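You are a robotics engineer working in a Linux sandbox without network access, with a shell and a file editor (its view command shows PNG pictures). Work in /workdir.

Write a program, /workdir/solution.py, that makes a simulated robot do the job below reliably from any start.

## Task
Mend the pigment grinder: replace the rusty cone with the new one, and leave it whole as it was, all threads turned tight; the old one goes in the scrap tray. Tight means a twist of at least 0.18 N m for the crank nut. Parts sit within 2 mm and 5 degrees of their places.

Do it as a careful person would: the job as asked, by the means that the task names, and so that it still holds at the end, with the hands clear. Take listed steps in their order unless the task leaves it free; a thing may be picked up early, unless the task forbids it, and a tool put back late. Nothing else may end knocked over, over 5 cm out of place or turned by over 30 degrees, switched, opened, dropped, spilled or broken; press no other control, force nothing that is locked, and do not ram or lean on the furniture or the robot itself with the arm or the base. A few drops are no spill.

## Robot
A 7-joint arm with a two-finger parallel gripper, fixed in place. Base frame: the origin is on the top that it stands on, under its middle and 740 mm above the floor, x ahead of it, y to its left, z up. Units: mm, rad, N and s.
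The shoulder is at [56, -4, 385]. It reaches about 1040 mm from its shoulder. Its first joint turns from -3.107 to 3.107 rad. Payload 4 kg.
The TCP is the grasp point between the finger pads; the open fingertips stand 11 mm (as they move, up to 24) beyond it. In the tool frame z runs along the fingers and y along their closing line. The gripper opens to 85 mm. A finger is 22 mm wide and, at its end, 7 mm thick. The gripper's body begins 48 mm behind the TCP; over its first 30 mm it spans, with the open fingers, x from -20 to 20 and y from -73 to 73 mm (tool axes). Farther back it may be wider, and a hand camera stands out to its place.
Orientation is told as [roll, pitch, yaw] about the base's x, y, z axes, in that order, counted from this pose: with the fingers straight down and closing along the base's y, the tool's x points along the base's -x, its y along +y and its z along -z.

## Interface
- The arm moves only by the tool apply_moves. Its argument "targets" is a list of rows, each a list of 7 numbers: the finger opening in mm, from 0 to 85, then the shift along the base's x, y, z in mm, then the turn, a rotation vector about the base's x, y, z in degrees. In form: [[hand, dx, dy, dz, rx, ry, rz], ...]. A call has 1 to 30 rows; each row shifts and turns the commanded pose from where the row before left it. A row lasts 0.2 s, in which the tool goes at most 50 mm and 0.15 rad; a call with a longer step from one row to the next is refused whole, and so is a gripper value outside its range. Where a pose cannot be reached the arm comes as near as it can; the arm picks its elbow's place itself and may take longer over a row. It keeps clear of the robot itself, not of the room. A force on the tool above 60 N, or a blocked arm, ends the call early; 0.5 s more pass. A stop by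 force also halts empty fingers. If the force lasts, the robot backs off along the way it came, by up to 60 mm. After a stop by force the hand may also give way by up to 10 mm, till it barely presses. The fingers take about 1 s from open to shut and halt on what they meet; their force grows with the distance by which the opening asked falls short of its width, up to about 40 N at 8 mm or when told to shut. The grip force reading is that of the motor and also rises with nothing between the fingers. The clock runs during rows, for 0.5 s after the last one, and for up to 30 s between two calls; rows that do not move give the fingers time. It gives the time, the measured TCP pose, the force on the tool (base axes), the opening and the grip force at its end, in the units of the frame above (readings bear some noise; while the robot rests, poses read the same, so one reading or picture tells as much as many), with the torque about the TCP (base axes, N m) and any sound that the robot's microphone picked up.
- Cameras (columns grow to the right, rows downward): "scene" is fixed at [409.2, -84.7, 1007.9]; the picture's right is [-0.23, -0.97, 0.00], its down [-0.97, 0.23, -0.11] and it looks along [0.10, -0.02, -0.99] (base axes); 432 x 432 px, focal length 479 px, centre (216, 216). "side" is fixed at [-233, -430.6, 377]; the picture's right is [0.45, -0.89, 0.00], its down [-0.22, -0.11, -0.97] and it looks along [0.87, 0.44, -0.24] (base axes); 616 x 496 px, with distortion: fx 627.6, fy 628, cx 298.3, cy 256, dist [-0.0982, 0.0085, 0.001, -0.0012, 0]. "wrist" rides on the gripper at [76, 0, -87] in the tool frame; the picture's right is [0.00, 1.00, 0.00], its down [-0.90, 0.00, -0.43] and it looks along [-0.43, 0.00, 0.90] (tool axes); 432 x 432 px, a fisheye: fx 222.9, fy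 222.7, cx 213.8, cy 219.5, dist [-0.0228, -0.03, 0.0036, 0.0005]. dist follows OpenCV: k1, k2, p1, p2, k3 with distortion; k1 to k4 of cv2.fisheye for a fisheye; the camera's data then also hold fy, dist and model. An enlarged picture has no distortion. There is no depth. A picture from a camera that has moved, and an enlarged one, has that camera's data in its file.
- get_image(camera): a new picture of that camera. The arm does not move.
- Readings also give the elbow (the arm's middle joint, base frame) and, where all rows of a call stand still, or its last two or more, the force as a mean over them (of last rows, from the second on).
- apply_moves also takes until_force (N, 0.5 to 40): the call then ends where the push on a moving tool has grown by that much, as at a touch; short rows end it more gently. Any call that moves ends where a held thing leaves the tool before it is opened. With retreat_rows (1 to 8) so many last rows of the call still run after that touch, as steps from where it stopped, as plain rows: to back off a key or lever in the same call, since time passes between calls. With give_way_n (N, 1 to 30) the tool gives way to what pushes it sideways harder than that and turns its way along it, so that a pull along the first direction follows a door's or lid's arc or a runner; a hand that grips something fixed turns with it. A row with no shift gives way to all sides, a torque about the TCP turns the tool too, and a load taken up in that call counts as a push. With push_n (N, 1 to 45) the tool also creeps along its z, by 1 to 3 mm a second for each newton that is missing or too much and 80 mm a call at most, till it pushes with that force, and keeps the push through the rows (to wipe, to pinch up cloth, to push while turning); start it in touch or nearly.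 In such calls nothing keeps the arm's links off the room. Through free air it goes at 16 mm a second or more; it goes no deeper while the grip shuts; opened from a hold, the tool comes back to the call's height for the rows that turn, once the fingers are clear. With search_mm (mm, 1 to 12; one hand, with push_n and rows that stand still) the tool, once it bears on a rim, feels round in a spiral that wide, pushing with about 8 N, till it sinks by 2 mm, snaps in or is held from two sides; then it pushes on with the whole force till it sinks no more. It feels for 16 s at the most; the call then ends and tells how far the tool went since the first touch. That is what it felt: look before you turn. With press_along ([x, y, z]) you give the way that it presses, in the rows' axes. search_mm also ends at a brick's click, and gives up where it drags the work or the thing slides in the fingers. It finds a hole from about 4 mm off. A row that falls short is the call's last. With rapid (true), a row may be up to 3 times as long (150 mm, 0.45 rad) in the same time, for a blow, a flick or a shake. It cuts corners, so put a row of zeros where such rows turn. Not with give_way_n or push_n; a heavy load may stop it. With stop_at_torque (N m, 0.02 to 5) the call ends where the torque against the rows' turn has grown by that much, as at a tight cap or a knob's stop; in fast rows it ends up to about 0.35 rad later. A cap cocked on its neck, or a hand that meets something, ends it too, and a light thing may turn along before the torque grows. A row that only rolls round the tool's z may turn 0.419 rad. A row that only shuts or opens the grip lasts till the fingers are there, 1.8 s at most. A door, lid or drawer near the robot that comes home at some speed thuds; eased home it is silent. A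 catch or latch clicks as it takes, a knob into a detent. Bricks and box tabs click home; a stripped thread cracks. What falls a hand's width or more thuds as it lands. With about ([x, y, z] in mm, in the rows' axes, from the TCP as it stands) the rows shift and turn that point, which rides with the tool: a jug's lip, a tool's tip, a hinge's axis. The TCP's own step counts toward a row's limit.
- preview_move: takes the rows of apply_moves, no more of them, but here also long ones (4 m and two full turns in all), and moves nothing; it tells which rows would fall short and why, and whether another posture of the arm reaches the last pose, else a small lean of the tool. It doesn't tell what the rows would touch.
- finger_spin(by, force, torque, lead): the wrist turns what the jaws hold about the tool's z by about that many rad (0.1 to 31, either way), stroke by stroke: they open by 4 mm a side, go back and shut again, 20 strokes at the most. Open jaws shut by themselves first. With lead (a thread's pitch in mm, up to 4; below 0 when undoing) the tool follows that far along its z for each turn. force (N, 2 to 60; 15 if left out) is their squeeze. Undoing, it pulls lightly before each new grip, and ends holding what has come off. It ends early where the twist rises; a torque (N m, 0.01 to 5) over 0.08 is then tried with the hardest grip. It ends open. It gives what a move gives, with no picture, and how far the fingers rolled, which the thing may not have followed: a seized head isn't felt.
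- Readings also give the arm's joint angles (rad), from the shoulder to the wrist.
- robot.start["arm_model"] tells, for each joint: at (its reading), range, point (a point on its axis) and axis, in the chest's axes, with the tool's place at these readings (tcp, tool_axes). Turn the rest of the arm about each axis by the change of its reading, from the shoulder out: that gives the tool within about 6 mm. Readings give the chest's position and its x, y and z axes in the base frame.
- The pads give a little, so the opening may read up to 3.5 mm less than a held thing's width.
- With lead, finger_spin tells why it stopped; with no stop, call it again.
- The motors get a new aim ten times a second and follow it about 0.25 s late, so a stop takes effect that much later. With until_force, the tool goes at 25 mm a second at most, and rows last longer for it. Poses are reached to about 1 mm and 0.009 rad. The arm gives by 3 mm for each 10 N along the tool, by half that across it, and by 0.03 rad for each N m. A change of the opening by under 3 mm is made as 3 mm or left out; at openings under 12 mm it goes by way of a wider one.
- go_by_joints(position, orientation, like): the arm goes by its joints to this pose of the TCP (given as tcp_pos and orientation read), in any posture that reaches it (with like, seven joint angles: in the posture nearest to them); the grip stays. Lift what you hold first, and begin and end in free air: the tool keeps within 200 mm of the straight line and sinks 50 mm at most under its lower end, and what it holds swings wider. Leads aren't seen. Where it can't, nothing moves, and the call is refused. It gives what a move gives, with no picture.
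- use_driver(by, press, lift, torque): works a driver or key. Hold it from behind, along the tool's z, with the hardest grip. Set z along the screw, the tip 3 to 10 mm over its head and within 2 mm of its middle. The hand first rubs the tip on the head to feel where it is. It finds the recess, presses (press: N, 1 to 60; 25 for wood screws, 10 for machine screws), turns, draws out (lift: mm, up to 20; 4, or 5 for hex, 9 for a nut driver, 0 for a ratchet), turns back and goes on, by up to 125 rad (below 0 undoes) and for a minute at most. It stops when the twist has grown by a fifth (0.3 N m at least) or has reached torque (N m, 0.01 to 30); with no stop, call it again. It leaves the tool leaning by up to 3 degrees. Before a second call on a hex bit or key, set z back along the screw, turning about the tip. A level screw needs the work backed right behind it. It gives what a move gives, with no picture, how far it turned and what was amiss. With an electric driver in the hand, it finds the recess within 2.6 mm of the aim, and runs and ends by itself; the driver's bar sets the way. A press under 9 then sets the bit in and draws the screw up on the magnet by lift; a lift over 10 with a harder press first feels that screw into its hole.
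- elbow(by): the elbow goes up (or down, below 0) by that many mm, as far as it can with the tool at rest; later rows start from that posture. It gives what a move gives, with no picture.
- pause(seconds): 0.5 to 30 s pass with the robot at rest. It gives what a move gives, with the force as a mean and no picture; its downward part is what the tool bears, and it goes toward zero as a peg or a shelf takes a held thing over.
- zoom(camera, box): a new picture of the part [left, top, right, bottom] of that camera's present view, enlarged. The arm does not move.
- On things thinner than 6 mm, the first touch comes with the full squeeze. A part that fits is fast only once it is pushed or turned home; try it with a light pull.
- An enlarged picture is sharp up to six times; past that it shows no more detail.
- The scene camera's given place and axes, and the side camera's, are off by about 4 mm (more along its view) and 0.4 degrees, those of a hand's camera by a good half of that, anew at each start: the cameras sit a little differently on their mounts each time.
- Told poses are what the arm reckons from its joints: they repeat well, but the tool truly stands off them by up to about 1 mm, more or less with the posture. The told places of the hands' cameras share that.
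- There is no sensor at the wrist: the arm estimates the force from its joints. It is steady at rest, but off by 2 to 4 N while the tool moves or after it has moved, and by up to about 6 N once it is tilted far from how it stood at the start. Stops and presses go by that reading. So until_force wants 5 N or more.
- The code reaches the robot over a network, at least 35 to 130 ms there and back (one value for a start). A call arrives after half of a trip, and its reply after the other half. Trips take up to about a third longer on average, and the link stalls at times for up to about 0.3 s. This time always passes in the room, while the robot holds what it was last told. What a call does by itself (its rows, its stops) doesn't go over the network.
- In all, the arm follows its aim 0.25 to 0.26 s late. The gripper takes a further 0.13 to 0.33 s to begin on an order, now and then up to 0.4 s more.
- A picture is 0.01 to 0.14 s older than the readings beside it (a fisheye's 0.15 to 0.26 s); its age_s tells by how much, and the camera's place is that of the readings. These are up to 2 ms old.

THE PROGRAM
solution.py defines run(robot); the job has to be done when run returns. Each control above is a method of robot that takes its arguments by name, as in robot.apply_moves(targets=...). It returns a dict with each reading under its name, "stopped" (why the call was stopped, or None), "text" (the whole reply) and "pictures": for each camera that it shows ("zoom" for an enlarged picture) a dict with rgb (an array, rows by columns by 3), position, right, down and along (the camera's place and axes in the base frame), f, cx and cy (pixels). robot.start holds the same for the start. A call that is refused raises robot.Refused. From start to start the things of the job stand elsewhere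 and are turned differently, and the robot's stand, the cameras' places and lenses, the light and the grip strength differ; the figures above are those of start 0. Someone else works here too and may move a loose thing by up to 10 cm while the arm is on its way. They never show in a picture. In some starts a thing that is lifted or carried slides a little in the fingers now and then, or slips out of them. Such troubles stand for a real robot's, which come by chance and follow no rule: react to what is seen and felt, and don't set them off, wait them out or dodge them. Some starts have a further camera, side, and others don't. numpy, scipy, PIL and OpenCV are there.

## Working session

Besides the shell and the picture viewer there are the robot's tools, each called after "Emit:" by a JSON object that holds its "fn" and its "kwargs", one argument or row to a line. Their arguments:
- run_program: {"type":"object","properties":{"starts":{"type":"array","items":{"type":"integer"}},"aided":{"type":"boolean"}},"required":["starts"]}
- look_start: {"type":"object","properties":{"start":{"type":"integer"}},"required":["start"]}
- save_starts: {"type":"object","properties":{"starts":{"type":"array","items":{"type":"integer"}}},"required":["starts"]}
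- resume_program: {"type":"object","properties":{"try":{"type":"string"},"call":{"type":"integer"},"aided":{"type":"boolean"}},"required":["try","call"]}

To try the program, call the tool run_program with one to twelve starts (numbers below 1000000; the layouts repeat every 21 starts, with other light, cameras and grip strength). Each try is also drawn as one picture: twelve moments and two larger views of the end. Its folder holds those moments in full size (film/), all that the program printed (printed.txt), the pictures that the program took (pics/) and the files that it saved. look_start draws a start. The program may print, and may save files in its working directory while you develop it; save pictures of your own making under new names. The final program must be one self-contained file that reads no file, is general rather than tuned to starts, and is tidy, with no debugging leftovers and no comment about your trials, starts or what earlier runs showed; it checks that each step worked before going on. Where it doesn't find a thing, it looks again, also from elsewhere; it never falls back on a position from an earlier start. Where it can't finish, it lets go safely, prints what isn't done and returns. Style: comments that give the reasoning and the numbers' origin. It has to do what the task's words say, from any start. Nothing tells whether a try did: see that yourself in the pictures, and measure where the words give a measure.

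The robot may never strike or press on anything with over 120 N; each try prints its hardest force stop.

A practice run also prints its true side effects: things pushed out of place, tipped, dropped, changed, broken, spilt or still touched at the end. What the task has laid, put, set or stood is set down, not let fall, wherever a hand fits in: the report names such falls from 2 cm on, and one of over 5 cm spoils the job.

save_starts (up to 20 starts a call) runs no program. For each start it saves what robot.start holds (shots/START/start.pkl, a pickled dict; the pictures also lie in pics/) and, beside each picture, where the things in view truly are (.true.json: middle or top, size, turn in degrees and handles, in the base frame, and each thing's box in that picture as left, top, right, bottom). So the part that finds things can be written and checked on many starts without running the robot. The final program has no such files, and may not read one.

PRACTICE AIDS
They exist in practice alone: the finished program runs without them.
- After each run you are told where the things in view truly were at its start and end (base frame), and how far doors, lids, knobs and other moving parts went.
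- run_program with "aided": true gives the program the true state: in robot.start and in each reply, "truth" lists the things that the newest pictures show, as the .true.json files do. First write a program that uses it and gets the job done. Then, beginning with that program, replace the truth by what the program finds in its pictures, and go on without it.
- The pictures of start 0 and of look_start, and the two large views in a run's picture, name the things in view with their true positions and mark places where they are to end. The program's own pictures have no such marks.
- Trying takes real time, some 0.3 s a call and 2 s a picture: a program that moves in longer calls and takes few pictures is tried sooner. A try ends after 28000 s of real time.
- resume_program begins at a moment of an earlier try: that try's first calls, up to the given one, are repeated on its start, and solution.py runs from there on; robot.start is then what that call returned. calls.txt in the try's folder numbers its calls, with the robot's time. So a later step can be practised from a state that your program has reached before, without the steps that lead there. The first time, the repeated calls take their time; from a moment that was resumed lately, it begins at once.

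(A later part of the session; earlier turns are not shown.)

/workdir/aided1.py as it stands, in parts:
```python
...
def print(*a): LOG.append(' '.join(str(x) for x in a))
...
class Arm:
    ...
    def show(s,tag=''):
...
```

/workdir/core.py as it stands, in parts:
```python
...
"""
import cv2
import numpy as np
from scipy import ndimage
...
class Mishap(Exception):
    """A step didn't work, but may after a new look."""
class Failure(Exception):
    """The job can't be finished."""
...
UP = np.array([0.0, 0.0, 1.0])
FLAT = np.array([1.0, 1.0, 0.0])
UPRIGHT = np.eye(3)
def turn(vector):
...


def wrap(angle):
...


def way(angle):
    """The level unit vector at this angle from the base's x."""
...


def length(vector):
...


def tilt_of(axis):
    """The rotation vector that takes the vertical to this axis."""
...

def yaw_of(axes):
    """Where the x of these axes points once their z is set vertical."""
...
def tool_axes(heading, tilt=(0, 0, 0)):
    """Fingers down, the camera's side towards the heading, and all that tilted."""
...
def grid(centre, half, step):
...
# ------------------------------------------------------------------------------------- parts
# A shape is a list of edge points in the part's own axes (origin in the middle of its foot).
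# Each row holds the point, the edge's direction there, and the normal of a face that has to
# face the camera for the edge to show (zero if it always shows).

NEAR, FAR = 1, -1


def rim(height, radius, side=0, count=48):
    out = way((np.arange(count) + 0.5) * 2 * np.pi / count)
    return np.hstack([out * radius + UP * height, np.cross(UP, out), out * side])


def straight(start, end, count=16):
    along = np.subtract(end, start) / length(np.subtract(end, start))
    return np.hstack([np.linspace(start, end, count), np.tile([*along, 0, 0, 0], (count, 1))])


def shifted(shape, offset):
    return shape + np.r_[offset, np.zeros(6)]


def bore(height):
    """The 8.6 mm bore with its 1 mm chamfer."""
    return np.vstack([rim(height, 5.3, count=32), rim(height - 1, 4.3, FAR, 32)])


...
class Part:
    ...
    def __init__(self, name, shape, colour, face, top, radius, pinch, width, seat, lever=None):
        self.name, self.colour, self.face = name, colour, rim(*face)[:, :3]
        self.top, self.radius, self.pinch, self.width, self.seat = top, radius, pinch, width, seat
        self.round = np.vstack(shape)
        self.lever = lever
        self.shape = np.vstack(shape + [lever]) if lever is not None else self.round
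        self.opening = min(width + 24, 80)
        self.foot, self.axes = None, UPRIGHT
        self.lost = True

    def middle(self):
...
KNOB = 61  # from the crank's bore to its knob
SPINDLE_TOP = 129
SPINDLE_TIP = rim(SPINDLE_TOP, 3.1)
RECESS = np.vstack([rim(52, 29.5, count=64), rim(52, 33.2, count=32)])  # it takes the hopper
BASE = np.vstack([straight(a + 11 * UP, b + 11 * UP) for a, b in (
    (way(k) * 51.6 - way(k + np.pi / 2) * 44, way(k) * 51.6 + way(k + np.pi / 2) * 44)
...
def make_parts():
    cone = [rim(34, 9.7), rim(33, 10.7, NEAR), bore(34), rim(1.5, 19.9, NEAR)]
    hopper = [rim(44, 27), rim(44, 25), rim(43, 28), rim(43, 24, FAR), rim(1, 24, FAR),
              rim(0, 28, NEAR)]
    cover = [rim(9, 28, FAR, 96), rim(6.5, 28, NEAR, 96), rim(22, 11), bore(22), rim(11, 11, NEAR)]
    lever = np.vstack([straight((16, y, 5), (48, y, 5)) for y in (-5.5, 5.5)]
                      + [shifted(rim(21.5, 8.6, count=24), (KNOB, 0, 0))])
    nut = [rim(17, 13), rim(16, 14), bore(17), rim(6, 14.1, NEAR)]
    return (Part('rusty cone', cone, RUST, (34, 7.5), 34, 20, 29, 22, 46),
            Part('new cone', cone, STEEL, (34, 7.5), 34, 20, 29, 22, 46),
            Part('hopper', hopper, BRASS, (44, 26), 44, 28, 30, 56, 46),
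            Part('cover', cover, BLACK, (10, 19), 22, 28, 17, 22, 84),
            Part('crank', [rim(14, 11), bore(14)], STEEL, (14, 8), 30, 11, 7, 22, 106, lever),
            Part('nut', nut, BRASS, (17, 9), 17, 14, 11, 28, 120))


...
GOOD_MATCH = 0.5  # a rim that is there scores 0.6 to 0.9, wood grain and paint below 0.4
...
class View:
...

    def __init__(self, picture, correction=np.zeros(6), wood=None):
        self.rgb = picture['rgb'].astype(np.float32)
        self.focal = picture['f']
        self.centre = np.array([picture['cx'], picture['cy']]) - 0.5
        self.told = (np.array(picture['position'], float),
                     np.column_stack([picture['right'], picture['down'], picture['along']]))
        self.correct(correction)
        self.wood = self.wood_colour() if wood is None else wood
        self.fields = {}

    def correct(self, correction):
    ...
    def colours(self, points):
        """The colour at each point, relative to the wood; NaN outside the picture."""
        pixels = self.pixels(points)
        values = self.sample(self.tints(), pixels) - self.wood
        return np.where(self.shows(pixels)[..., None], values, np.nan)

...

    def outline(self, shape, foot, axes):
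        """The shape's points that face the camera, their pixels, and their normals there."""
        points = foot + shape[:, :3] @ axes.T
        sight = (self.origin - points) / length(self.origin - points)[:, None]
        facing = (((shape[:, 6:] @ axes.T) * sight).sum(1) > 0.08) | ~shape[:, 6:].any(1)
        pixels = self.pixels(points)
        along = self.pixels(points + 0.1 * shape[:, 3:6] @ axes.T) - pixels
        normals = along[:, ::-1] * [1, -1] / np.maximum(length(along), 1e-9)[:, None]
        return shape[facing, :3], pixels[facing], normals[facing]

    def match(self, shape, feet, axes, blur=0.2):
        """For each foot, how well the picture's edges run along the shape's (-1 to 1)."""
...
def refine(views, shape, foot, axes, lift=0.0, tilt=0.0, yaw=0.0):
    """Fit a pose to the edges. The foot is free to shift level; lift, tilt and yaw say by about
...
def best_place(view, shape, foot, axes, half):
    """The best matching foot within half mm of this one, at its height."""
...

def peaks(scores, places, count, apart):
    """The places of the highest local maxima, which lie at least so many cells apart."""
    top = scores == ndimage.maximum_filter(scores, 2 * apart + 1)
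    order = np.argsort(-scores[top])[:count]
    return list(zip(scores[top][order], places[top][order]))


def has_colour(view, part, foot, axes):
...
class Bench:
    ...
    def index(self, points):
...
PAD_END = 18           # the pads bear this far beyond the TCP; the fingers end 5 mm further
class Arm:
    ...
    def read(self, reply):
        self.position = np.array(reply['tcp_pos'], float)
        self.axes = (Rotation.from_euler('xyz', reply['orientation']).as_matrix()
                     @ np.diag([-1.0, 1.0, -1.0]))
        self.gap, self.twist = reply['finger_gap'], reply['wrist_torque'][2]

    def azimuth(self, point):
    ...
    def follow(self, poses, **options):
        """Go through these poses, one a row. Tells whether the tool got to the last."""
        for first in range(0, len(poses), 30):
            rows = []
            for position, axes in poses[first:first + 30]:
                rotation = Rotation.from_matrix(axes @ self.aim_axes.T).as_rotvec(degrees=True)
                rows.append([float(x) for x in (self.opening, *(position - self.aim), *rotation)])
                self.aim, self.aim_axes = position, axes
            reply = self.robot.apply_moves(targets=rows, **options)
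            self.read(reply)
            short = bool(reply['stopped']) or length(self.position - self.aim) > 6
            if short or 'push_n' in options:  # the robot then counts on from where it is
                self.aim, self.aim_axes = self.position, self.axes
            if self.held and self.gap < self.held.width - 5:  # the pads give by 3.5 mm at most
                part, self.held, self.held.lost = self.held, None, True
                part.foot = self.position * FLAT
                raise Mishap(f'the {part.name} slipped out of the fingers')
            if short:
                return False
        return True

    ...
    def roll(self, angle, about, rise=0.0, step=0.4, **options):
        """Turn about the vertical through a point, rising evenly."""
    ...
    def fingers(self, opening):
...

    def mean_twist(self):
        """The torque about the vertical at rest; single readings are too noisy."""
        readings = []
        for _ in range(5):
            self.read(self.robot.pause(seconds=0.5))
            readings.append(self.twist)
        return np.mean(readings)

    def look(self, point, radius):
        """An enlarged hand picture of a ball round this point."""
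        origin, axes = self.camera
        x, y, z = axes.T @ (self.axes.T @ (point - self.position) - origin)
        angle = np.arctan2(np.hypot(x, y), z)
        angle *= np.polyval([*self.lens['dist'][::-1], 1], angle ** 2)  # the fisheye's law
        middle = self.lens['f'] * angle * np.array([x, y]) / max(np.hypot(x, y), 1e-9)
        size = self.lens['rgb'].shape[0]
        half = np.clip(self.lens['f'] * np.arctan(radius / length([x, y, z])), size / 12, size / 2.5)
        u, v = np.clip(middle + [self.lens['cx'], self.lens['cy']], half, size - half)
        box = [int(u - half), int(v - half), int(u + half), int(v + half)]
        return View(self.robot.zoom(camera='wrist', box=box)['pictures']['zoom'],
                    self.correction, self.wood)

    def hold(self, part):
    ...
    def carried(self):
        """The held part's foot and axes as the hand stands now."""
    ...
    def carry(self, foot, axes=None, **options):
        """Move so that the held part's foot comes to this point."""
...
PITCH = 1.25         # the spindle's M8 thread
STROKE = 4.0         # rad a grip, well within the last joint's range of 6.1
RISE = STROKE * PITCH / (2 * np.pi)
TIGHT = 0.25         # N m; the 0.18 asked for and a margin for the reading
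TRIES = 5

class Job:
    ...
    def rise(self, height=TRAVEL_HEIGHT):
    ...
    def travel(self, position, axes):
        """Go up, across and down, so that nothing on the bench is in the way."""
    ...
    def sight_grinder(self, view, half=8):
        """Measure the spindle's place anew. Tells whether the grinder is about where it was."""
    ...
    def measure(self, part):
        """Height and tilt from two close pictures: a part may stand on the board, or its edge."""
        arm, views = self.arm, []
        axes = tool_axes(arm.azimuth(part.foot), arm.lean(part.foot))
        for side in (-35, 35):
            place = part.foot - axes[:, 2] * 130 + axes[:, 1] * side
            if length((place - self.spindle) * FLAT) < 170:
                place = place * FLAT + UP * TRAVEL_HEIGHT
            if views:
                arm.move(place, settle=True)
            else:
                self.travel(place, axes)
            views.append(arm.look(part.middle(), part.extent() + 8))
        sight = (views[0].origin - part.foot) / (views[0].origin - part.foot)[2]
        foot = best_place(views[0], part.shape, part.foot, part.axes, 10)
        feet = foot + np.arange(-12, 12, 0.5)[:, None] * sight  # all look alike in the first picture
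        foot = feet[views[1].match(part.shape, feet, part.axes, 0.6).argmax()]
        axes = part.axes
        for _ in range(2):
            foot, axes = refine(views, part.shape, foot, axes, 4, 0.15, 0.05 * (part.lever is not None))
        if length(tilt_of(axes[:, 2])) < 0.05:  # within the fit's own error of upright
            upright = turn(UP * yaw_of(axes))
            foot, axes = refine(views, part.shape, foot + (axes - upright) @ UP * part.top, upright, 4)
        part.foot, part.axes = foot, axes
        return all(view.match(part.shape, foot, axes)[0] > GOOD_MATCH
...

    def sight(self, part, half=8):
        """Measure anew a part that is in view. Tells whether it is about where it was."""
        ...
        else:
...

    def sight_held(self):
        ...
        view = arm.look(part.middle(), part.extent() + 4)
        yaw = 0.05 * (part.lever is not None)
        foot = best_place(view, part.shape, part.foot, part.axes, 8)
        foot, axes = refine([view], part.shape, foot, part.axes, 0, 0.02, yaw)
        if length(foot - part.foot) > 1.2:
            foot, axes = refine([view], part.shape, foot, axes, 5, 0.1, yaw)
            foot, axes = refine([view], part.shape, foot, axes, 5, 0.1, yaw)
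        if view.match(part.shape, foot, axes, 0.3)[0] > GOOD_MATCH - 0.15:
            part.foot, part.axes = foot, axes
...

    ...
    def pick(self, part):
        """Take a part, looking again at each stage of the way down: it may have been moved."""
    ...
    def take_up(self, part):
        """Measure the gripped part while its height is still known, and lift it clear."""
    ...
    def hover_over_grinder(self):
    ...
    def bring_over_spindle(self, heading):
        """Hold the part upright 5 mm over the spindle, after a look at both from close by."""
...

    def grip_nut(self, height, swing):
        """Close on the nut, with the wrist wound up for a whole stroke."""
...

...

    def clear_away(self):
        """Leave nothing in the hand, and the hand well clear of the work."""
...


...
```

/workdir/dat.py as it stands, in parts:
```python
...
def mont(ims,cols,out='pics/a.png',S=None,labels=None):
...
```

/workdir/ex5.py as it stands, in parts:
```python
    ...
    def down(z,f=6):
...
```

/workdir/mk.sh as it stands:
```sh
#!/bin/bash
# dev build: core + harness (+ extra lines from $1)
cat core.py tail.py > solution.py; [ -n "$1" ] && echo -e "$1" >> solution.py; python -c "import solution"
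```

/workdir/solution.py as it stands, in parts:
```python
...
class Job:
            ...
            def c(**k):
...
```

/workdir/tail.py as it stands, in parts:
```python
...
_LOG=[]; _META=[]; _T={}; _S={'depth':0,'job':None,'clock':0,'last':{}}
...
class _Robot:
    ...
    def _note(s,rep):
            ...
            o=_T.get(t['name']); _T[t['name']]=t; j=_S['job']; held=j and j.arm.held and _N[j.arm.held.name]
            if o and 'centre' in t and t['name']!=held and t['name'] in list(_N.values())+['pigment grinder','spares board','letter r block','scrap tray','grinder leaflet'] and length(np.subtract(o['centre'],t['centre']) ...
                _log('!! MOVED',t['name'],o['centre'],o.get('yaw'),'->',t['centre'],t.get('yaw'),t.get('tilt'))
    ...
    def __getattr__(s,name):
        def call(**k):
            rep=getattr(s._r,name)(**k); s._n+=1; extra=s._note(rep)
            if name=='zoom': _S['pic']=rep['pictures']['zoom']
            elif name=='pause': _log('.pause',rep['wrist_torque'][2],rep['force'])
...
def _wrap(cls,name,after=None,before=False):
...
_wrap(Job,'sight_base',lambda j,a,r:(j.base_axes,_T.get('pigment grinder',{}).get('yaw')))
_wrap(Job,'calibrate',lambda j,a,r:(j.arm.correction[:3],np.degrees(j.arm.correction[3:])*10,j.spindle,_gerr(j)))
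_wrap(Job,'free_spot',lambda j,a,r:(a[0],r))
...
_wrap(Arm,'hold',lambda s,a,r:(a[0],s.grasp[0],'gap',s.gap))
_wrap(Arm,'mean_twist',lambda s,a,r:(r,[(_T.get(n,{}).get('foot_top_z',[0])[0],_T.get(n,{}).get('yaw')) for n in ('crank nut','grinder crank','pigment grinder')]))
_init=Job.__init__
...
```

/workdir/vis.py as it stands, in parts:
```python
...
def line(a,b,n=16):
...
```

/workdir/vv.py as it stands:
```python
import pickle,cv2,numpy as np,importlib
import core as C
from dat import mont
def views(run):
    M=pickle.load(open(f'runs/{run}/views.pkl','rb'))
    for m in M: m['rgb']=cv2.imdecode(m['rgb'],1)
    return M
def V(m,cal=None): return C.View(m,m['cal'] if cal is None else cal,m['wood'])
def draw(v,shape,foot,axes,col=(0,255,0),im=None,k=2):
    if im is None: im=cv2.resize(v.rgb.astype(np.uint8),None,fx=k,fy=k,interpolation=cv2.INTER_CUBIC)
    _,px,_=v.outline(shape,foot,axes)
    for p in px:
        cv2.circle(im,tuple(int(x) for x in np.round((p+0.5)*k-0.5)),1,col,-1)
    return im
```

```bash
cd /workdir && cp core.py core_v1.py && python - <<'E'
s=open('core.py').read()
def rep(a,b,n=1):
    global s
    assert s.count(a)==n,(s.count(a),a)
    s=s.replace(a,b)
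rep("import cv2\nimport numpy","import re\n\nimport cv2\nimport numpy")
rep('''def rim(height, radius, side=0, count=48):
    out = way((np.arange(count) + 0.5) * 2 * np.pi / count)
    return np.hstack([out * radius + UP * height, np.cross(UP, out), out * side])''',
'''def rim(height, radius, side=0, count=48, taper=0.0):
    out = way((np.arange(count) + 0.5) * 2 * np.pi / count)
    return np.hstack([out * radius + UP * height, np.cross(UP, out), out * side + UP * taper])''')
rep("rim(1.5, 19.9, NEAR)]","rim(1.5, 19.8, NEAR, 64, 0.4)]")
rep("cover = [rim(9, 28, FAR, 96), rim(6.5, 28, NEAR, 96), rim(22, 11), bore(22), rim(11, 11, NEAR)]",
    "cover = [rim(22, 11), bore(22), rim(11, 11, NEAR), rim(9, 28, FAR, 96), rim(6.5, 28, NEAR, 96)]")
rep("""        self.round = np.vstack(shape)
""","""        self.round = np.vstack(shape)
        self.mouth = self.round[0, 2]  # the height of the bore's upper end
""")
rep("14, 11, 28, 120))","14, 11, 28, NUT_SEAT))")
rep("SPINDLE_TOP = 129\n","SPINDLE_TOP = 129\nNUT_SEAT = 120\nNUT_FREE = SPINDLE_TOP - 1.6  # the chamfers let the loose nut sink this far\n")
rep("def __init__(self, picture, correction=np.zeros(6), wood=None):","def __init__(self, picture, correction=np.zeros(6), wood=None, hand=None):")
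rep("        self.fields = {}\n","        self.hand = hand  # the tool's place, axes and finger gap\n        self.fields = {}\n")
rep('''    def outline(self, shape, foot, axes):''','''    def behind_fingers(self, points):
        """A finger is 22 mm wide, with its link as thick, and ends 20 mm beyond the TCP."""
        position, axes, gap = self.hand
        points, eye = (points - position) @ axes, (self.origin - position) @ axes
        share = (np.linspace(-15, 20, 8)[:, None] - eye[2]) / (points[:, 2] - eye[2])
        x, y, _ = abs(eye + share[..., None] * (points - eye)).T
        return ((share.T < 1) & (x < 11) & (y > gap / 2 + 1) & (y < gap / 2 + 22)).any(1)

    def outline(self, shape, foot, axes):''')
rep("""        pixels = self.pixels(points)
        along =""","""        facing &= ~self.behind_fingers(points)
        pixels = self.pixels(points)
        along =""")
rep("self.correction, self.wood)\n","self.correction, self.wood, (self.position, self.axes, self.gap))\n")
rep('''def peaks(scores''','''def best_tilt(views, part, foot, axes, tilts):
    """The best matching of these tilts. They keep the mouth, the plainest feature, in place."""
    mouth = foot + axes[:, 2] * part.mouth
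    poses = [(mouth - held[:, 2] * part.mouth, held) for held in turn(tilts) @ axes]
    return max(poses, key=lambda pose: sum(view.match(part.shape, *pose, 0.8)[0] for view in views))


def peaks(scores''')
rep('''                part, self.held, self.held.lost = self.held, None, True
                part.foot = self.position * FLAT
''','''                part, self.held = self.held, None
                part.foot, part.lost = self.position * FLAT, True
''')
rep('''    def mean_twist(self):
        """The torque about the vertical at rest; single readings are too noisy."""
        readings = []
        for _ in range(5):
            self.read(self.robot.pause(seconds=0.5))
            readings.append(self.twist)
        return np.mean(readings)
''','''    def tighten(self, angle, lead, torque):
        """Screw a thing down. Tells how far it turned, and whether it came to the torque."""
        reply = self.robot.finger_spin(by=angle, force=30, torque=torque, lead=lead)
        self.read(reply)
        self.aim, self.aim_axes, self.opening = self.position, self.axes, self.gap
        rolled = re.search(r'fingers rolled: (\\S+)', reply['text'])
        return abs(float(rolled[1])), 'torque asked for' in reply['text']
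''')
rep("        self.gap, self.twist = reply['finger_gap'], reply['wrist_torque'][2]\n","        self.gap = reply['finger_gap']\n")
rep("TIGHT = 0.25         # N m; the 0.18 asked for and a margin for the reading\n",
    "TIGHT = 0.3          # N m; the 0.18 asked for and a margin for the reading\n")
rep('''        axes = part.axes
        for _ in range(2):
            foot, axes = refine(views, part.shape, foot, axes, 4, 0.15, 0.05 * (part.lever is not None))
        if length(''','''        yaw = 0.05 * (part.lever is not None)
        foot, axes = refine(views, part.shape, foot, part.axes, 4, 0.15, yaw)
        tilts = grid(-tilt_of(axes[:, 2]), 0.5, 0.04).reshape(-1, 3)
        foot, axes = best_tilt(views, part, foot, axes, tilts)
        for _ in range(2):
            foot, axes = refine(views, part.shape, foot, axes, 4, 0.15, yaw)
        if length(''')
rep("foot + (axes - upright) @ UP * part.top","foot + (axes - upright) @ UP * part.mouth")
rep('''        if length(foot - part.foot) > 1.2:
            foot, axes = refine([view], part.shape, foot, axes, 5, 0.1, yaw)
            foot, axes = refine([view], part.shape, foot, axes, 5, 0.1, yaw)
''','''        if length(foot - part.foot) > 1.2 or view.match(part.shape, foot, axes, 0.3)[0] < GOOD_MATCH:
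            feet = [best_place(view, part.round, part.foot - UP * drop, part.axes, 8)
                    for drop in (-3, 0, 3, 6, 9)]
            foot = feet[view.match(part.round, feet, part.axes, 0.4).argmax()]
            # Between flat pads it can turn only about their closing line.
            tilts = np.arange(-0.6, 0.6, 0.02)[:, None] * arm.axes[:, 1]
            foot, axes = best_tilt([view], part, foot, part.axes, tilts)
            for _ in range(2):
                foot, axes = refine([view], part.shape, foot, axes, 5, 0.1, yaw)
''')
a=s.index("    def grip_nut(self"); b=s.index("    def clear_away")
s=s[:a]+'''    def turn_nut(self, sense):
        """One stroke, with the wrist wound up for it first: 1 undoes and -1 screws down."""
        arm, nut = self.arm, self.nut
        arm.fingers(nut.width + 8)
        heading = arm.azimuth(self.spindle)
        wound = wrap(yaw_of(arm.aim_axes) - heading)
        arm.move(self.spindle + UP * (nut.seat + nut.pinch + PAD_END), tool_axes(heading + wound))
        if abs(sense * STROKE / 2 + wound) > 0.01:
            arm.roll(-sense * STROKE / 2 - wound, self.spindle)
        arm.fingers(nut.width - 12)
        if abs(arm.gap - nut.width + 1) > 3:
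            arm.fingers(nut.opening)
            raise Mishap("the fingers didn't close on the nut")
        arm.roll(sense * STROKE, self.spindle, sense * RISE)
        nut.seat = np.clip(nut.seat + sense * RISE, NUT_SEAT, NUT_FREE)

    def nut_is_loose(self):
        """Pull by 3 mm. A thread that holds bends the arm by that much with under 10 N."""
        arm = self.arm
        start, before = arm.aim, arm.position[2]
        arm.move(start + 3 * UP)
        loose = arm.position[2] - before > 1.6
        if not loose:
            arm.move(start)
        return loose

    def reach_for_nut(self, sense):
        arm, nut = self.arm, self.nut
        arm.opening = nut.opening
        heading = arm.azimuth(self.spindle) - sense * STROKE / 2
        self.travel(self.spindle + UP * 180, tool_axes(heading))
        was = self.spindle
        if not self.sight_grinder(arm.look(self.spindle + 120 * UP, 50)):
            self.hover_over_grinder()
            raise Mishap('the grinder has been moved')
        if length(self.spindle - was) < 1.5:  # the place from five sides beats that from one
            self.spindle = was
        arm.move(self.spindle + UP * (nut.seat + nut.pinch + PAD_END), step=5, until_force=12)

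    def unscrew(self):
        arm, nut = self.arm, self.nut
        self.reach_for_nut(1)
        for _ in range(16):  # the thread is 8 mm long, which takes ten
            self.turn_nut(1)
            if nut.seat > NUT_FREE - 2 and self.nut_is_loose():
                nut.foot = arm.position - UP * (nut.pinch + PAD_END)
                return self.take_up(nut)
        arm.fingers(nut.opening)
        raise Failure("the nut won't come off")

    def start_thread(self):
        arm, nut = self.arm, self.nut
        self.pick(nut)
        self.bring_over_spindle(arm.azimuth(self.spindle) + STROKE / 2)
        touched = not arm.carry(self.spindle + UP * (NUT_FREE - 4), step=1.5, until_force=6)
        if not touched or abs(arm.carried()[0][2] - NUT_FREE) > 3:
            raise Mishap("the nut doesn't sit on the spindle's tip")
        arm.move(arm.aim - 1.5 * UP)  # 5 N to make the thread catch
        arm.roll(-STROKE, arm.carried()[0], -RISE)
        arm.move(arm.position + UP)
        if self.nut_is_loose():
            raise Mishap("the nut's thread didn't catch")
        arm.held, nut.seat = None, NUT_FREE - RISE / 2
        self.stack.append(nut)

    def screw_on(self):
        arm, nut = self.arm, self.nut
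        if nut in self.stack:
            self.reach_for_nut(-1)
        else:
            self.start_thread()
        while nut.seat > NUT_SEAT + RISE:
            self.turn_nut(-1)
        # One stop may be a wrong reading, so it has to come again with no further turn. Weak
        # fingers slip before the full torque, and get a smaller margin.
        stopped = False
        for torque in [TIGHT] * 4 + [0.8 * TIGHT] * 4:
            before, (turned, stopped) = stopped, arm.tighten(2 * np.pi, PITCH, torque)
            if before and stopped and turned < 0.1:
                break
        else:
            raise Failure("the nut doesn't get tight")
        nut.seat = NUT_SEAT
        arm.fingers(nut.opening)
        self.rise()
        self.inspect()

    def inspect(self):
        """A nut that is tight but stands high or aslant has caught askew, or clamps a part that
        isn't seated."""
        nut = self.nut
        nut.foot, nut.axes = self.spindle + UP * NUT_SEAT, UPRIGHT
        seen = self.measure(nut)

'''+s[b:]
open('core.py','w').write(s)
t=open('tail.py').read()
a=t.index("_wrap(Arm,'mean_twist'"); b=t.index("\n",a)
t=t[:a]+"_wrap(Arm,'tighten',lambda s,a,r:(r,[(_T.get(n,{}).get('foot_top_z',[0])[0],_T.get(n,{}).get('yaw')) for n in ('crank nut','grinder crank','pigment grinder')],_S.get('first')))"+t[b:]
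t=t.replace("            if name=='zoom':","            if name=='finger_spin' and 'keys' not in _S: _S['keys']=1; _LOG.append(str([(k,v) for k,v in rep.items() if k not in ('text','truth','pictures')][6:]))\n            if name=='zoom':")
t=t.replace("_wrap(Job,'calibrate',lambda j,a,r:(","_wrap(Job,'calibrate',lambda j,a,r:(_S.setdefault('first',[_T.get(n,{}).get('yaw') for n in ('crank nut','grinder crank','pigment grinder')]),")
t=t.replace("if o and 'centre' in t and t['name']!=held","if o and 'centre' in t and t['name']!=held and not (j and j.arm.gap<29 and t['name']=='crank nut')")
open('tail.py','w').write(t)
v=open('vv.py').read().replace("m['wood'])","m['wood'],(m['p'],m['R'],m['gap']))")
open('vv.py','w').write(v)
E
cat > e1.py <<'E'
from vv import *
import sys,time
# replay measure / sight scores offline
for run in sys.argv[1:]:
    M=views(run); parts={p.name:p for p in C.make_parts()}
    for i,m in enumerate(M):
        if m['tag'].startswith('measure') and M[i-1]['tag'].startswith('measure') and not M[i-2]['tag'].startswith('measure'):
            vs=[V(M[i-1]),V(m)]; part=parts['new cone']; part.foot,part.axes=m['parts']['new cone']
            class A:
                k=0
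                def look(s,*a): s.k+=1; return vs[s.k-1]
                def move(s,*a,**k): pass
                def azimuth(s,p): return 0.
                def lean(s,p): return np.zeros(3)
            j=C.Job.__new__(C.Job); j.arm=A(); j.spindle=m['spindle']; j.travel=lambda *a:None
            t=time.time(); ok=j.measure(part); T=m['truth']['new cone']
            print(run,ok,np.round(part.middle()-T['centre'],1),np.round(np.degrees(C.tilt_of(part.axes[:,2])),1),T['tilt'],[round(v.match(part.shape,part.foot,part.axes)[0],2) for v in vs],round(time.time()-t,1))
    out={}
    for i,m in enumerate(M[:-1]):
        if m['tag'].startswith('sight_held'):
            p=parts[m['held']]; v=V(m); f,a=C.refine([v],p.shape,C.best_place(v,p.shape,*m['parts'][p.name],8),m['parts'][p.name][1],0,0.02)
            out.setdefault(p.name,[]).append(round(float(v.match(p.shape,f,a,0.3)[0]),2))
    print(out)
E
python e1.py 010_start{3,6,8,0}
```

```text
010_start3 False [ 2.5 -0.6 -2.5] [ 2.8  4.6 -0. ] 16 [np.float64(0.63), np.float64(0.47)] 2.9
{'nut': [0.71], 'crank': [0.67, 0.69], 'cover': [0.8, 0.79], 'hopper': [0.81, 0.73], 'rusty cone': [0.61], 'new cone': [0.39]}
010_start6 True [-0.5  0.2 -0.9] [10.3 17.  -0. ] 20 [np.float64(0.76), np.float64(0.81)] 2.9
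{'nut': [0.75], 'crank': [0.74, 0.65], 'cover': [0.79, 0.83], 'hopper': [0.8, 0.82], 'rusty cone': [0.65], 'new cone': [0.8]}
010_start8 True [ 0.   0.7 -0.1] [0. 0. 0.] 0 [np.float64(0.73), np.float64(0.66)] 2.3
{'nut': [0.79], 'crank': [0.58, 0.78], 'cover': [0.7, 0.72], 'hopper': [0.8, 0.71], 'rusty cone': [0.64], 'new cone': [0.79]}
010_start0 True [ 0.3 -0.3  0.2] [0. 0. 0.] 0 [np.float64(0.78), np.float64(0.77)] 2.0
{}
```

```bash
cd /workdir && cat > e2.py <<'E'
from vv import *
parts={p.name:p for p in C.make_parts()}; part=parts['new cone']
M=views('010_start3'); vs=[V(M[12]),V(M[13])]
f,a=M[14]['parts']['new cone']; f,a=C.refine(vs,part.shape,f,a,4,0.15)
print(f,np.degrees(C.tilt_of(a[:,2])))
mouth=f+a[:,2]*34
T=C.grid(np.zeros(3),0.5,0.02)
ims=[]
for blur in (0.8,0.4):
  S=np.zeros(T.shape[:2]); S2=S.copy()
  foot=C.rim(1.5,19.8,C.NEAR,64,0.4)
  for i in range(len(T)):
    for k in range(len(T)):
        A=C.turn(T[i,k]); F=mouth-A[:,2]*34
        S[i,k]=sum(v.match(part.shape,F,A,blur)[0] for v in vs)
        S2[i,k]=sum(v.match(foot,F,A,blur)[0]*len(v.outline(foot,F,A)[0])/64 for v in vs)
  for X in (S,S2):
    i,k=np.unravel_index(X.argmax(),X.shape); print(blur,X.max(),np.degrees(T[i,k]))
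    ims.append(np.uint8(255*(X-X.min())/np.ptp(X)))
A=C.turn(T[i,k]); F=mouth-A[:,2]*34
ims+= [draw(v,part.shape,F,A) for v in vs]
F,A=C.refine(vs,part.shape,F,A,4,0.15); print(F,np.degrees(C.tilt_of(A[:,2])),F+A[:,2]*17,[v.match(part.shape,F,A) for v in vs])
ims+= [draw(v,part.shape,F,A) for v in vs]
mont(ims,4,'pics/a.png',400)
E
python e2.py
```

```text
[300.4981753  -30.73951056   3.68032721] [-0.87559016 -0.43793141  0.        ]
0.8 1.5823714791887333 [-2.29183118  1.14591559  0.        ]
0.8 0.9654066927230857 [-1.14591559 14.89690267  0.        ]
0.4 1.3388618867853421 [-2.29183118  1.14591559  0.        ]
0.4 0.7513605763392295 [-2.29183118 16.04281826  0.        ]
[291.41263407 -30.99486288   5.73788934] [-1.58743708 16.83899362  0.        ] [296.33661565 -30.53067178  22.00254218] [array([0.73109687]), array([0.65151703])]
```

View /workdir/pics/a.png

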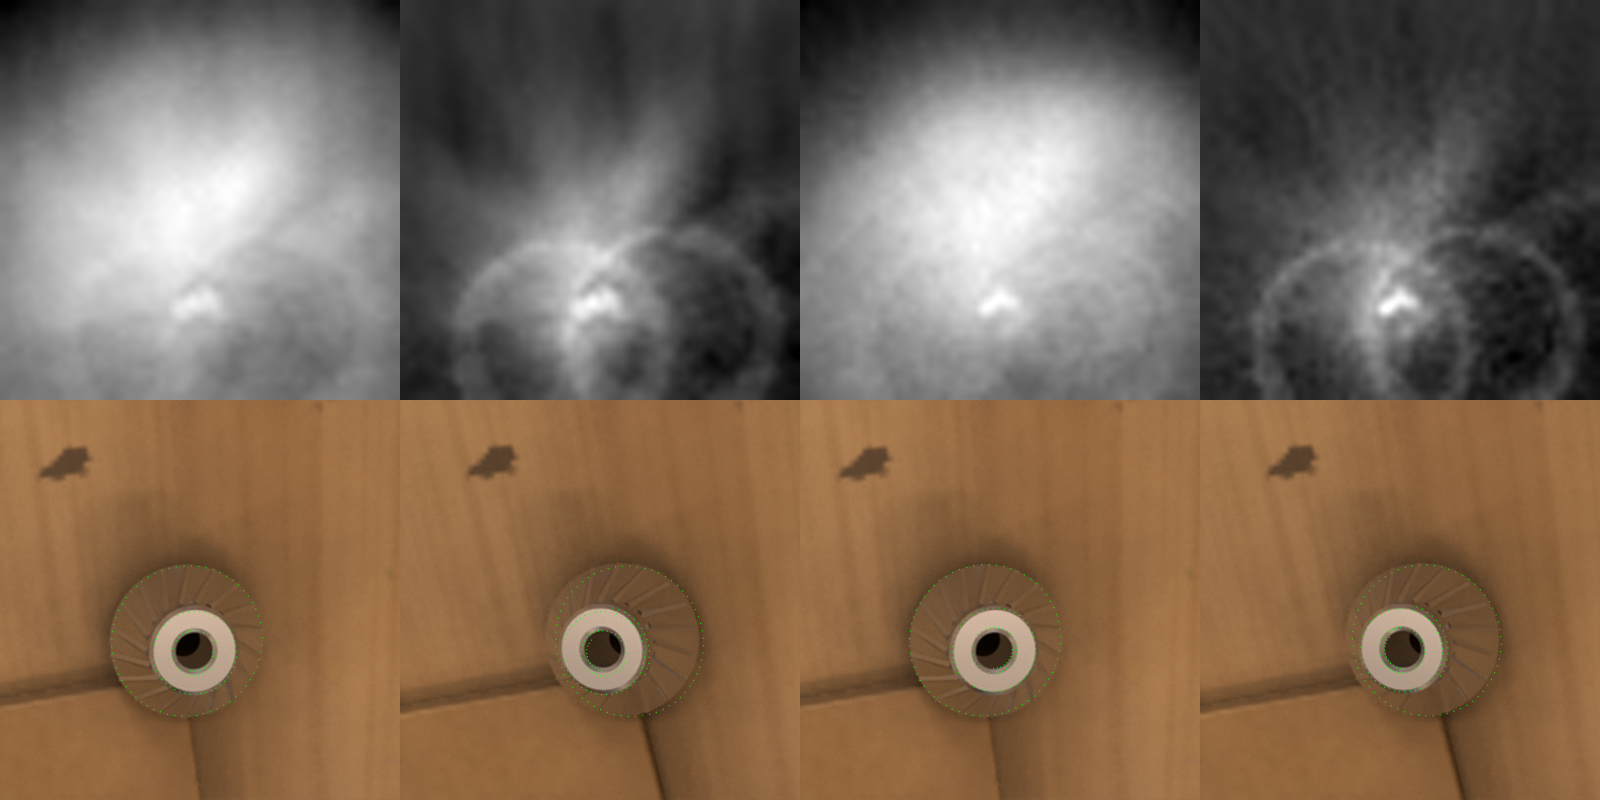

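```bash
cd /workdir && cat >> e2.py <<'E'
ims=[]
for it in range(3):
    F,A=C.refine(vs,part.shape,F,A,4,0.15); print(F,np.degrees(C.tilt_of(A[:,2])),F+A[:,2]*17,[v.match(part.shape,F,A) for v in vs])
for v in vs:
    im=draw(v,part.shape,F,A,k=4); c=(v.pixels(F+A[:,2]*17)*4).astype(int); im=im[c[1]-400:c[1]+400,c[0]-400:c[0]+400]
    ims.append(np.uint8(np.clip((im-40.)*1.8,0,255)))
print(M[12]['cal'],M[12]['age_s'] if 'age_s' in M[12] else '',M[12]['p'],M[13]['p'],M[13]['rgb'].shape)
mont(ims,2,'pics/a.png',700)
E
python e2.py | tail -4
```

```text
[291.41490251 -31.00366304   5.73706226] [-1.58823765 16.83431127  0.        ] [296.33755389 -30.53923416  22.00211096] [array([0.73039972]), array([0.64931756])]
[291.4217412  -30.99838662   5.76429195] [-1.55536821 16.83189278  0.        ] [296.34373181 -30.54356506  22.0298121 ] [array([0.73412223]), array([0.64873822])]
[ 7.64269346e-01 -5.75566420e-02 -4.29107634e+00 -6.41993404e-04
  1.54041478e-03 -1.59511079e-03] 0.162 [311.8   4.9 184.9] [303.  -64.4 184.8] (432, 432, 3)
```

View /workdir/pics/a.png

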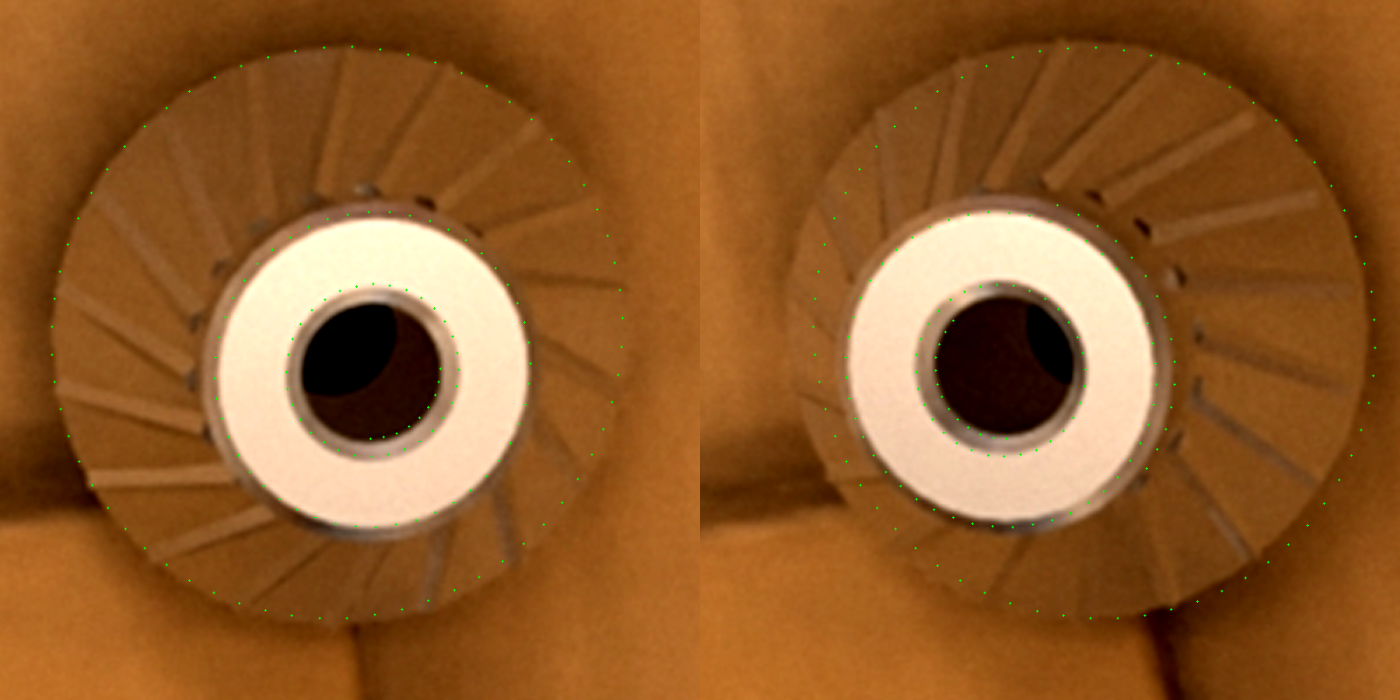

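```bash
cd /workdir && cat > e3.py <<'E'
from vv import *
parts={p.name:p for p in C.make_parts()}; part=parts['new cone']
top=np.vstack([C.rim(34, 9.7), C.rim(33, 10.7, C.NEAR), C.bore(34)])
sets=[]
M=views('010_start3'); sets.append(([V(M[12]),V(M[13])],np.array([291.4,-30.5,5.7]),C.turn(np.radians([0,16.8,0]))))
for r in ('010_start6','010_start8','010_start0'):
    M=views(r); sets.append(([V(M[12]),V(M[13])],*M[14]['parts']['new cone']))
for h in (2,4,5,6,7,8,9,10):
    row=[]
    for r in (19.6,20,20.4):
        sk=C.rim(h,r,C.NEAR,64,0.5); sh=np.vstack([top,sk,C.rim(1.5,19.9,C.NEAR)]); o=[]
        for vs,F,A in sets:
            for _ in range(2): F,A=C.refine(vs,sh,F,A,4,0.15)
            o.append(np.mean([v.match(sk,F,A,0.25) for v in vs]))
        row.append(' '.join('%.2f'%x for x in o))
    print(h,' | '.join(row))
E
python e3.py
```

```text
2 0.35 0.58 0.41 0.56 | 0.37 0.51 0.39 0.61 | 0.31 0.24 0.23 0.62
4 0.36 0.39 0.22 0.22 | 0.36 0.44 0.30 0.21 | 0.33 0.43 0.35 0.24
5 0.37 0.28 0.24 0.28 | 0.36 0.30 0.26 0.26 | 0.31 0.36 0.32 0.22
6 0.40 0.25 0.23 0.27 | 0.36 0.24 0.27 0.29 | 0.28 0.31 0.32 0.26
7 0.43 0.25 0.31 0.20 | 0.37 0.25 0.31 0.24 | 0.28 0.25 0.31 0.24
8 0.45 0.27 0.33 0.23 | 0.41 0.21 0.24 0.22 | 0.35 0.23 0.29 0.20
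9 0.47 0.27 0.29 0.13 | 0.29 0.18 0.25 0.20 | 0.36 0.19 0.18 0.20
10 0.46 0.29 0.29 -0.01 | 0.40 0.25 0.21 0.11 | 0.36 0.22 0.21 0.18
```

```bash
cd /workdir && cat > e3.py <<'E'
from vv import *
M=views('010_start3'); vs=[V(M[12]),V(M[13])]
F,A=np.array([291.4,-30.5,5.7]),C.turn(np.radians([0,16.8,0]))
top=np.vstack([C.rim(34, 9.7), C.rim(33, 10.7, C.NEAR), C.bore(34)])
F,A=C.refine(vs,top,F,A,4,0.0); print(F+A[:,2]*34)
for h in (0,2,4,6,8,10):
    best=[]
    for r in (19,19.5,20,20.5,21):
        sk=C.rim(0,r,0,96); g=C.grid(np.zeros(3),3,0.2).reshape(-1,3); feet=F+(g+C.UP*h)@A.T
        s=sum(v.match(sk,feet,A,0.3) for v in vs)/2; best.append('%.2f %s'%(s.max(),np.round(g[s.argmax()][:2],1)))
    print(h,' | '.join(best))
ims=[]
for run,tags in (('010_start3',('sight_held.bring',)),('010_start6',('sight_held.bring',)),('010_start8',('sight_held.bring',))):
    M=views(run)
    for i,m in enumerate(M):
        if m['tag'].startswith('sight_held') and m['held'] in('new cone','rusty cone'): ims.append(m['rgb'][40:260,110:330])
mont(ims,3,'pics/a.png',480)
E
python e3.py
```

```text
[301.26715658 -30.09185686  38.33776886]
0 0.31 [ 1. -1.] | 0.37 [ 0.4 -0.6] | 0.36 [-0.4 -1.2] | 0.36 [0.4 0.4] | 0.36 [-0.6  0.2]
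2 0.29 [ 1.  -1.2] | 0.39 [ 0.4 -0.8] | 0.39 [-0.2 -1.2] | 0.37 [-0.4  0.2] | 0.35 [-0.6  0.2]
4 0.27 [ 0.8 -1.4] | 0.40 [ 0.4 -0.6] | 0.41 [ 0.6 -0.2] | 0.38 [-0.4  0. ] | 0.33 [-1.  -0.2]
6 0.25 [ 0.8 -1.6] | 0.43 [ 0.4 -0.6] | 0.43 [ 0.2 -0.6] | 0.37 [-0.6 -0.6] | 0.33 [-0.8 -1.4]
8 0.29 [0.8 0. ] | 0.52 [ 0.4 -0.6] | 0.43 [ 0.8 -0.8] | 0.40 [-0.4 -1.2] | 0.35 [ 0. -2.]
10 0.31 [ 0.6 -0.2] | 0.49 [ 0.4 -0.6] | 0.43 [ 0. -1.] | 0.39 [-0.4 -1.4] | 0.33 [ 0.2 -2.2]
```

View /workdir/pics/a.png

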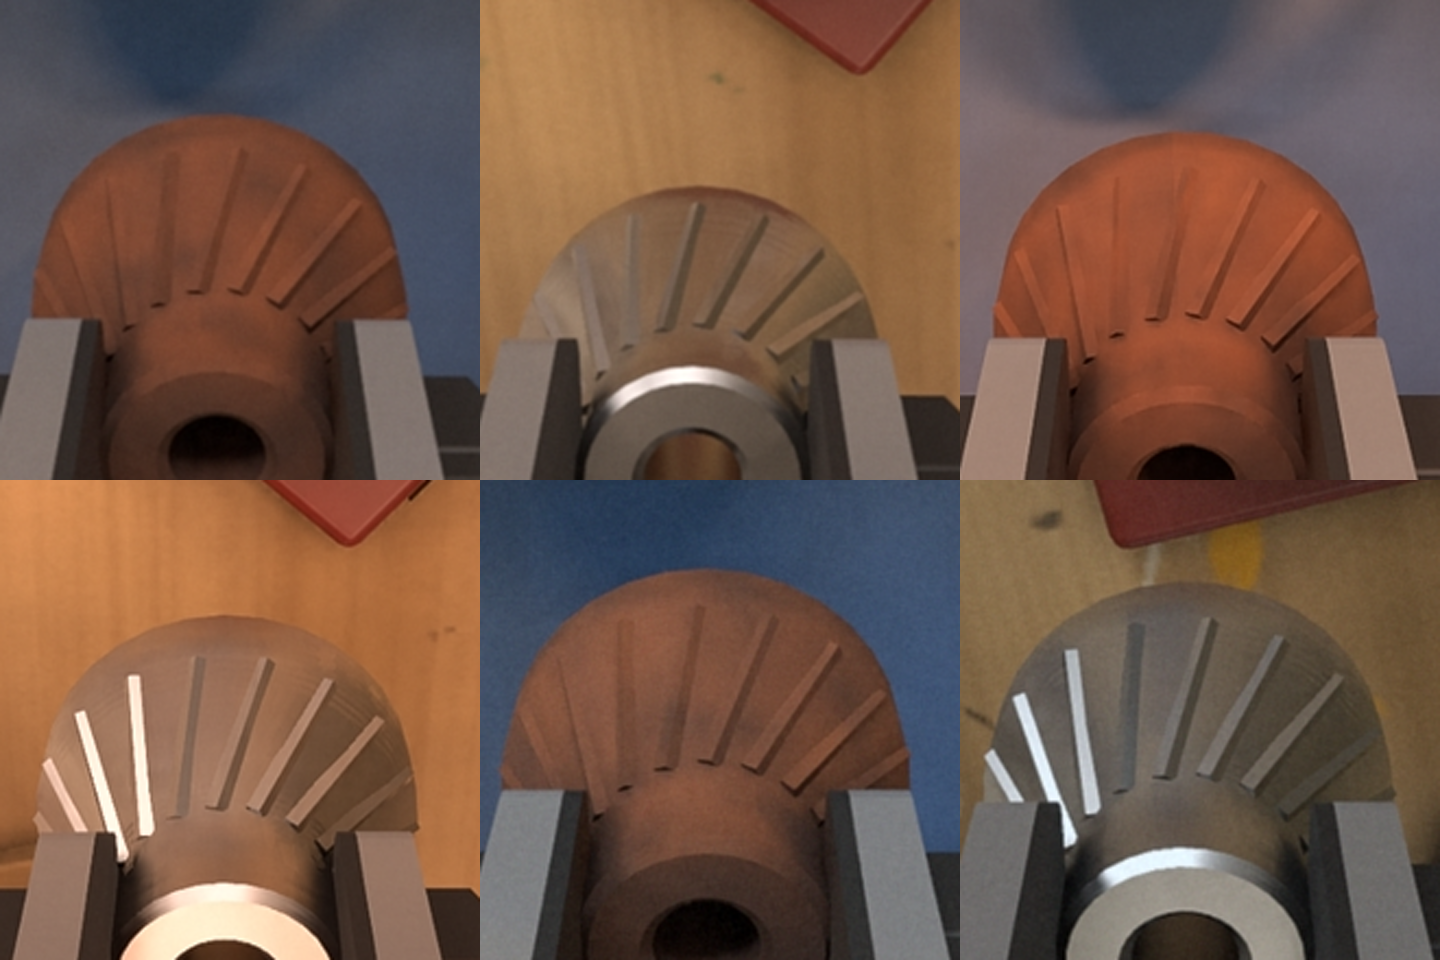

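```bash
cd /workdir && python - <<'E'
s=open('core.py').read()
def rep(a,b,n=1):
    global s
    assert s.count(a)==n,(s.count(a),a)
    s=s.replace(a,b)
rep("rim(1.5, 19.8, NEAR, 64, 0.4)]","rim(8, 19.6, FAR, 64, 0.15),\n            rim(1.5, 19.9, NEAR, 64)]")
rep('''    return max(poses, key=lambda pose: sum(view.match(part.shape, *pose, 0.8)[0] for view in views))
''','''    # The mouth's own rims hardly change with the tilt, so only the others have a vote.
    shape = part.shape[length(part.shape[:, :3] - UP * part.mouth) > 13]
    return max(poses, key=lambda pose: sum(view.match(shape, *pose, 0.8)[0] for view in views))
''')
open('core.py','w').write(s)
E
python e1.py 010_start{3,6,8,0}
```

```text
010_start3 True [ 0.5 -1.4 -0. ] [-1.1 16.3  0. ] 16 [np.float64(0.79), np.float64(0.73)] 3.3
{'nut': [0.71], 'crank': [0.67, 0.69], 'cover': [0.8, 0.79], 'hopper': [0.81, 0.73], 'rusty cone': [0.58], 'new cone': [0.33]}
010_start6 True [-0.5  0.1 -1. ] [10.1 16.8 -0. ] 20 [np.float64(0.64), np.float64(0.76)] 3.2
{'nut': [0.75], 'crank': [0.74, 0.65], 'cover': [0.79, 0.83], 'hopper': [0.8, 0.82], 'rusty cone': [0.59], 'new cone': [0.72]}
010_start8 True [0.1 0.7 0. ] [0. 0. 0.] 0 [np.float64(0.65), np.float64(0.65)] 2.4
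{'nut': [0.79], 'crank': [0.58, 0.78], 'cover': [0.7, 0.72], 'hopper': [0.8, 0.71], 'rusty cone': [0.62], 'new cone': [0.7]}
010_start0 True [ 0.2 -0.3  0.1] [0. 0. 0.] 0 [np.float64(0.67), np.float64(0.65)] 4.5
{}
```

```bash
cd /workdir && python - <<'E'
s=open('core.py').read()
def rep(a,b,n=1):
    global s
    assert s.count(a)==n,(s.count(a),a)
    s=s.replace(a,b)
a=s.index("# A shape is a list"); b=s.index("def bore(")
s=s[:a]+'''# A shape is a list of edge points in the part's own axes (origin in the middle of its foot).
# Each row holds the point, the edge's direction there, and two normals that have to face the
# camera for the edge to show. A normal of zeros asks nothing.

NEAR, FAR = 1, -1


def rim(height, radius, side=0, count=48, flank=0.0):
    """A circle that shows all round or on one side, unless a flank of this slope hides it."""
    out = way((np.arange(count) + 0.5) * 2 * np.pi / count)
    return np.hstack([out * radius + UP * height, np.cross(UP, out), out * side + UP * flank / 4,
                      out * bool(flank) + UP * flank])


def straight(start, end, count=16):
    along = np.subtract(end, start) / length(np.subtract(end, start))
    return np.hstack([np.linspace(start, end, count), np.tile(np.r_[along, np.zeros(6)], (count, 1))])


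def shifted(shape, offset):
    return shape + np.r_[offset, np.zeros(9)]


'''+s[b:]
rep("rim(8, 19.6, FAR, 64, 0.15)","rim(8, 19.6, FAR, 64, 0.55)")
rep('''        facing = (((shape[:, 6:] @ axes.T) * sight).sum(1) > 0.08) | ~shape[:, 6:].any(1)
        facing &= ~self.behind_fingers(points)
''','''        facing = ~self.behind_fingers(points)
        for face in shape[:, 6:9], shape[:, 9:]:
            facing &= (((face @ axes.T) * sight).sum(1) > 0.08) | ~face.any(1)
''')
a=s.index("        yaw = 0.05 * (part.lever is not None)\n        foot, axes = refine(views, part.shape, foot, part.axes"); b=s.index("    def sight(self")
s=s[:a]+'''        yaw = 0.05 * (part.lever is not None)
        foot, axes = refine(views, part.shape, foot, part.axes, 4, 0.15, yaw)
        foot, axes = foot + (axes[:, 2] - UP) * part.mouth, turn(UP * yaw_of(axes))
        upright = refine(views, part.shape, foot, axes, 4, 0, yaw)
        leaning = best_tilt(views, part, foot, axes, grid(np.zeros(3), 0.5, 0.04).reshape(-1, 3))
        for _ in range(2):
            leaning = refine(views, part.shape, *leaning, 4, 0.15, yaw)
        scores = np.array([[view.match(part.shape, *pose)[0] for view in views]
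                           for pose in (upright, leaning)])
        leans = scores[1].mean() > scores[0].mean() + 0.04  # more freedom always gains a little
        part.foot, part.axes = leaning if leans else upright
        return (scores[int(leans)].min() > GOOD_MATCH
                and any(has_colour(view, part, part.foot, part.axes) for view in views))

'''+s[b:]
rep('''        seen = self.measure(nut)

''','''        if not self.measure(nut):
            raise Mishap("the nut can't be made out")
        if nut.foot[2] > NUT_SEAT + 1.5:
            nut.seat = min(nut.foot[2], NUT_FREE)
            self.unscrew()
            raise Mishap("the nut got tight before it was down")

''')
rep('''        """A nut that is tight but stands high or aslant has caught askew, or clamps a part that
        isn't seated."""
''','''        """A nut that is tight but stands high has caught askew, and has to come off again."""
''')
open('core.py','w').write(s)
E
python e1.py 010_start{3,6,8,0}; ./mk.sh
```

```text
010_start3 True [ 0.5 -1.4 -0.1] [-1.1 16.3  0. ] 16 [np.float64(0.79), np.float64(0.74)] 3.5
{'nut': [0.71], 'crank': [0.67, 0.69], 'cover': [0.8, 0.79], 'hopper': [0.81, 0.73], 'rusty cone': [0.61], 'new cone': [0.41]}
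010_start6 True [-0.5  0.2 -1. ] [10.1 16.8 -0. ] 20 [np.float64(0.74), np.float64(0.8)] 3.0
{'nut': [0.75], 'crank': [0.74, 0.65], 'cover': [0.79, 0.83], 'hopper': [0.8, 0.82], 'rusty cone': [0.64], 'new cone': [0.83]}
010_start8 True [0.  0.7 0. ] [0. 0. 0.] 0 [np.float64(0.68), np.float64(0.69)] 3.5
{'nut': [0.79], 'crank': [0.58, 0.78], 'cover': [0.7, 0.72], 'hopper': [0.8, 0.71], 'rusty cone': [0.67], 'new cone': [0.83]}
010_start0 True [ 0.2 -0.3  0.1] [0. 0. 0.] 0 [np.float64(0.76), np.float64(0.74)] 2.7
{}
```

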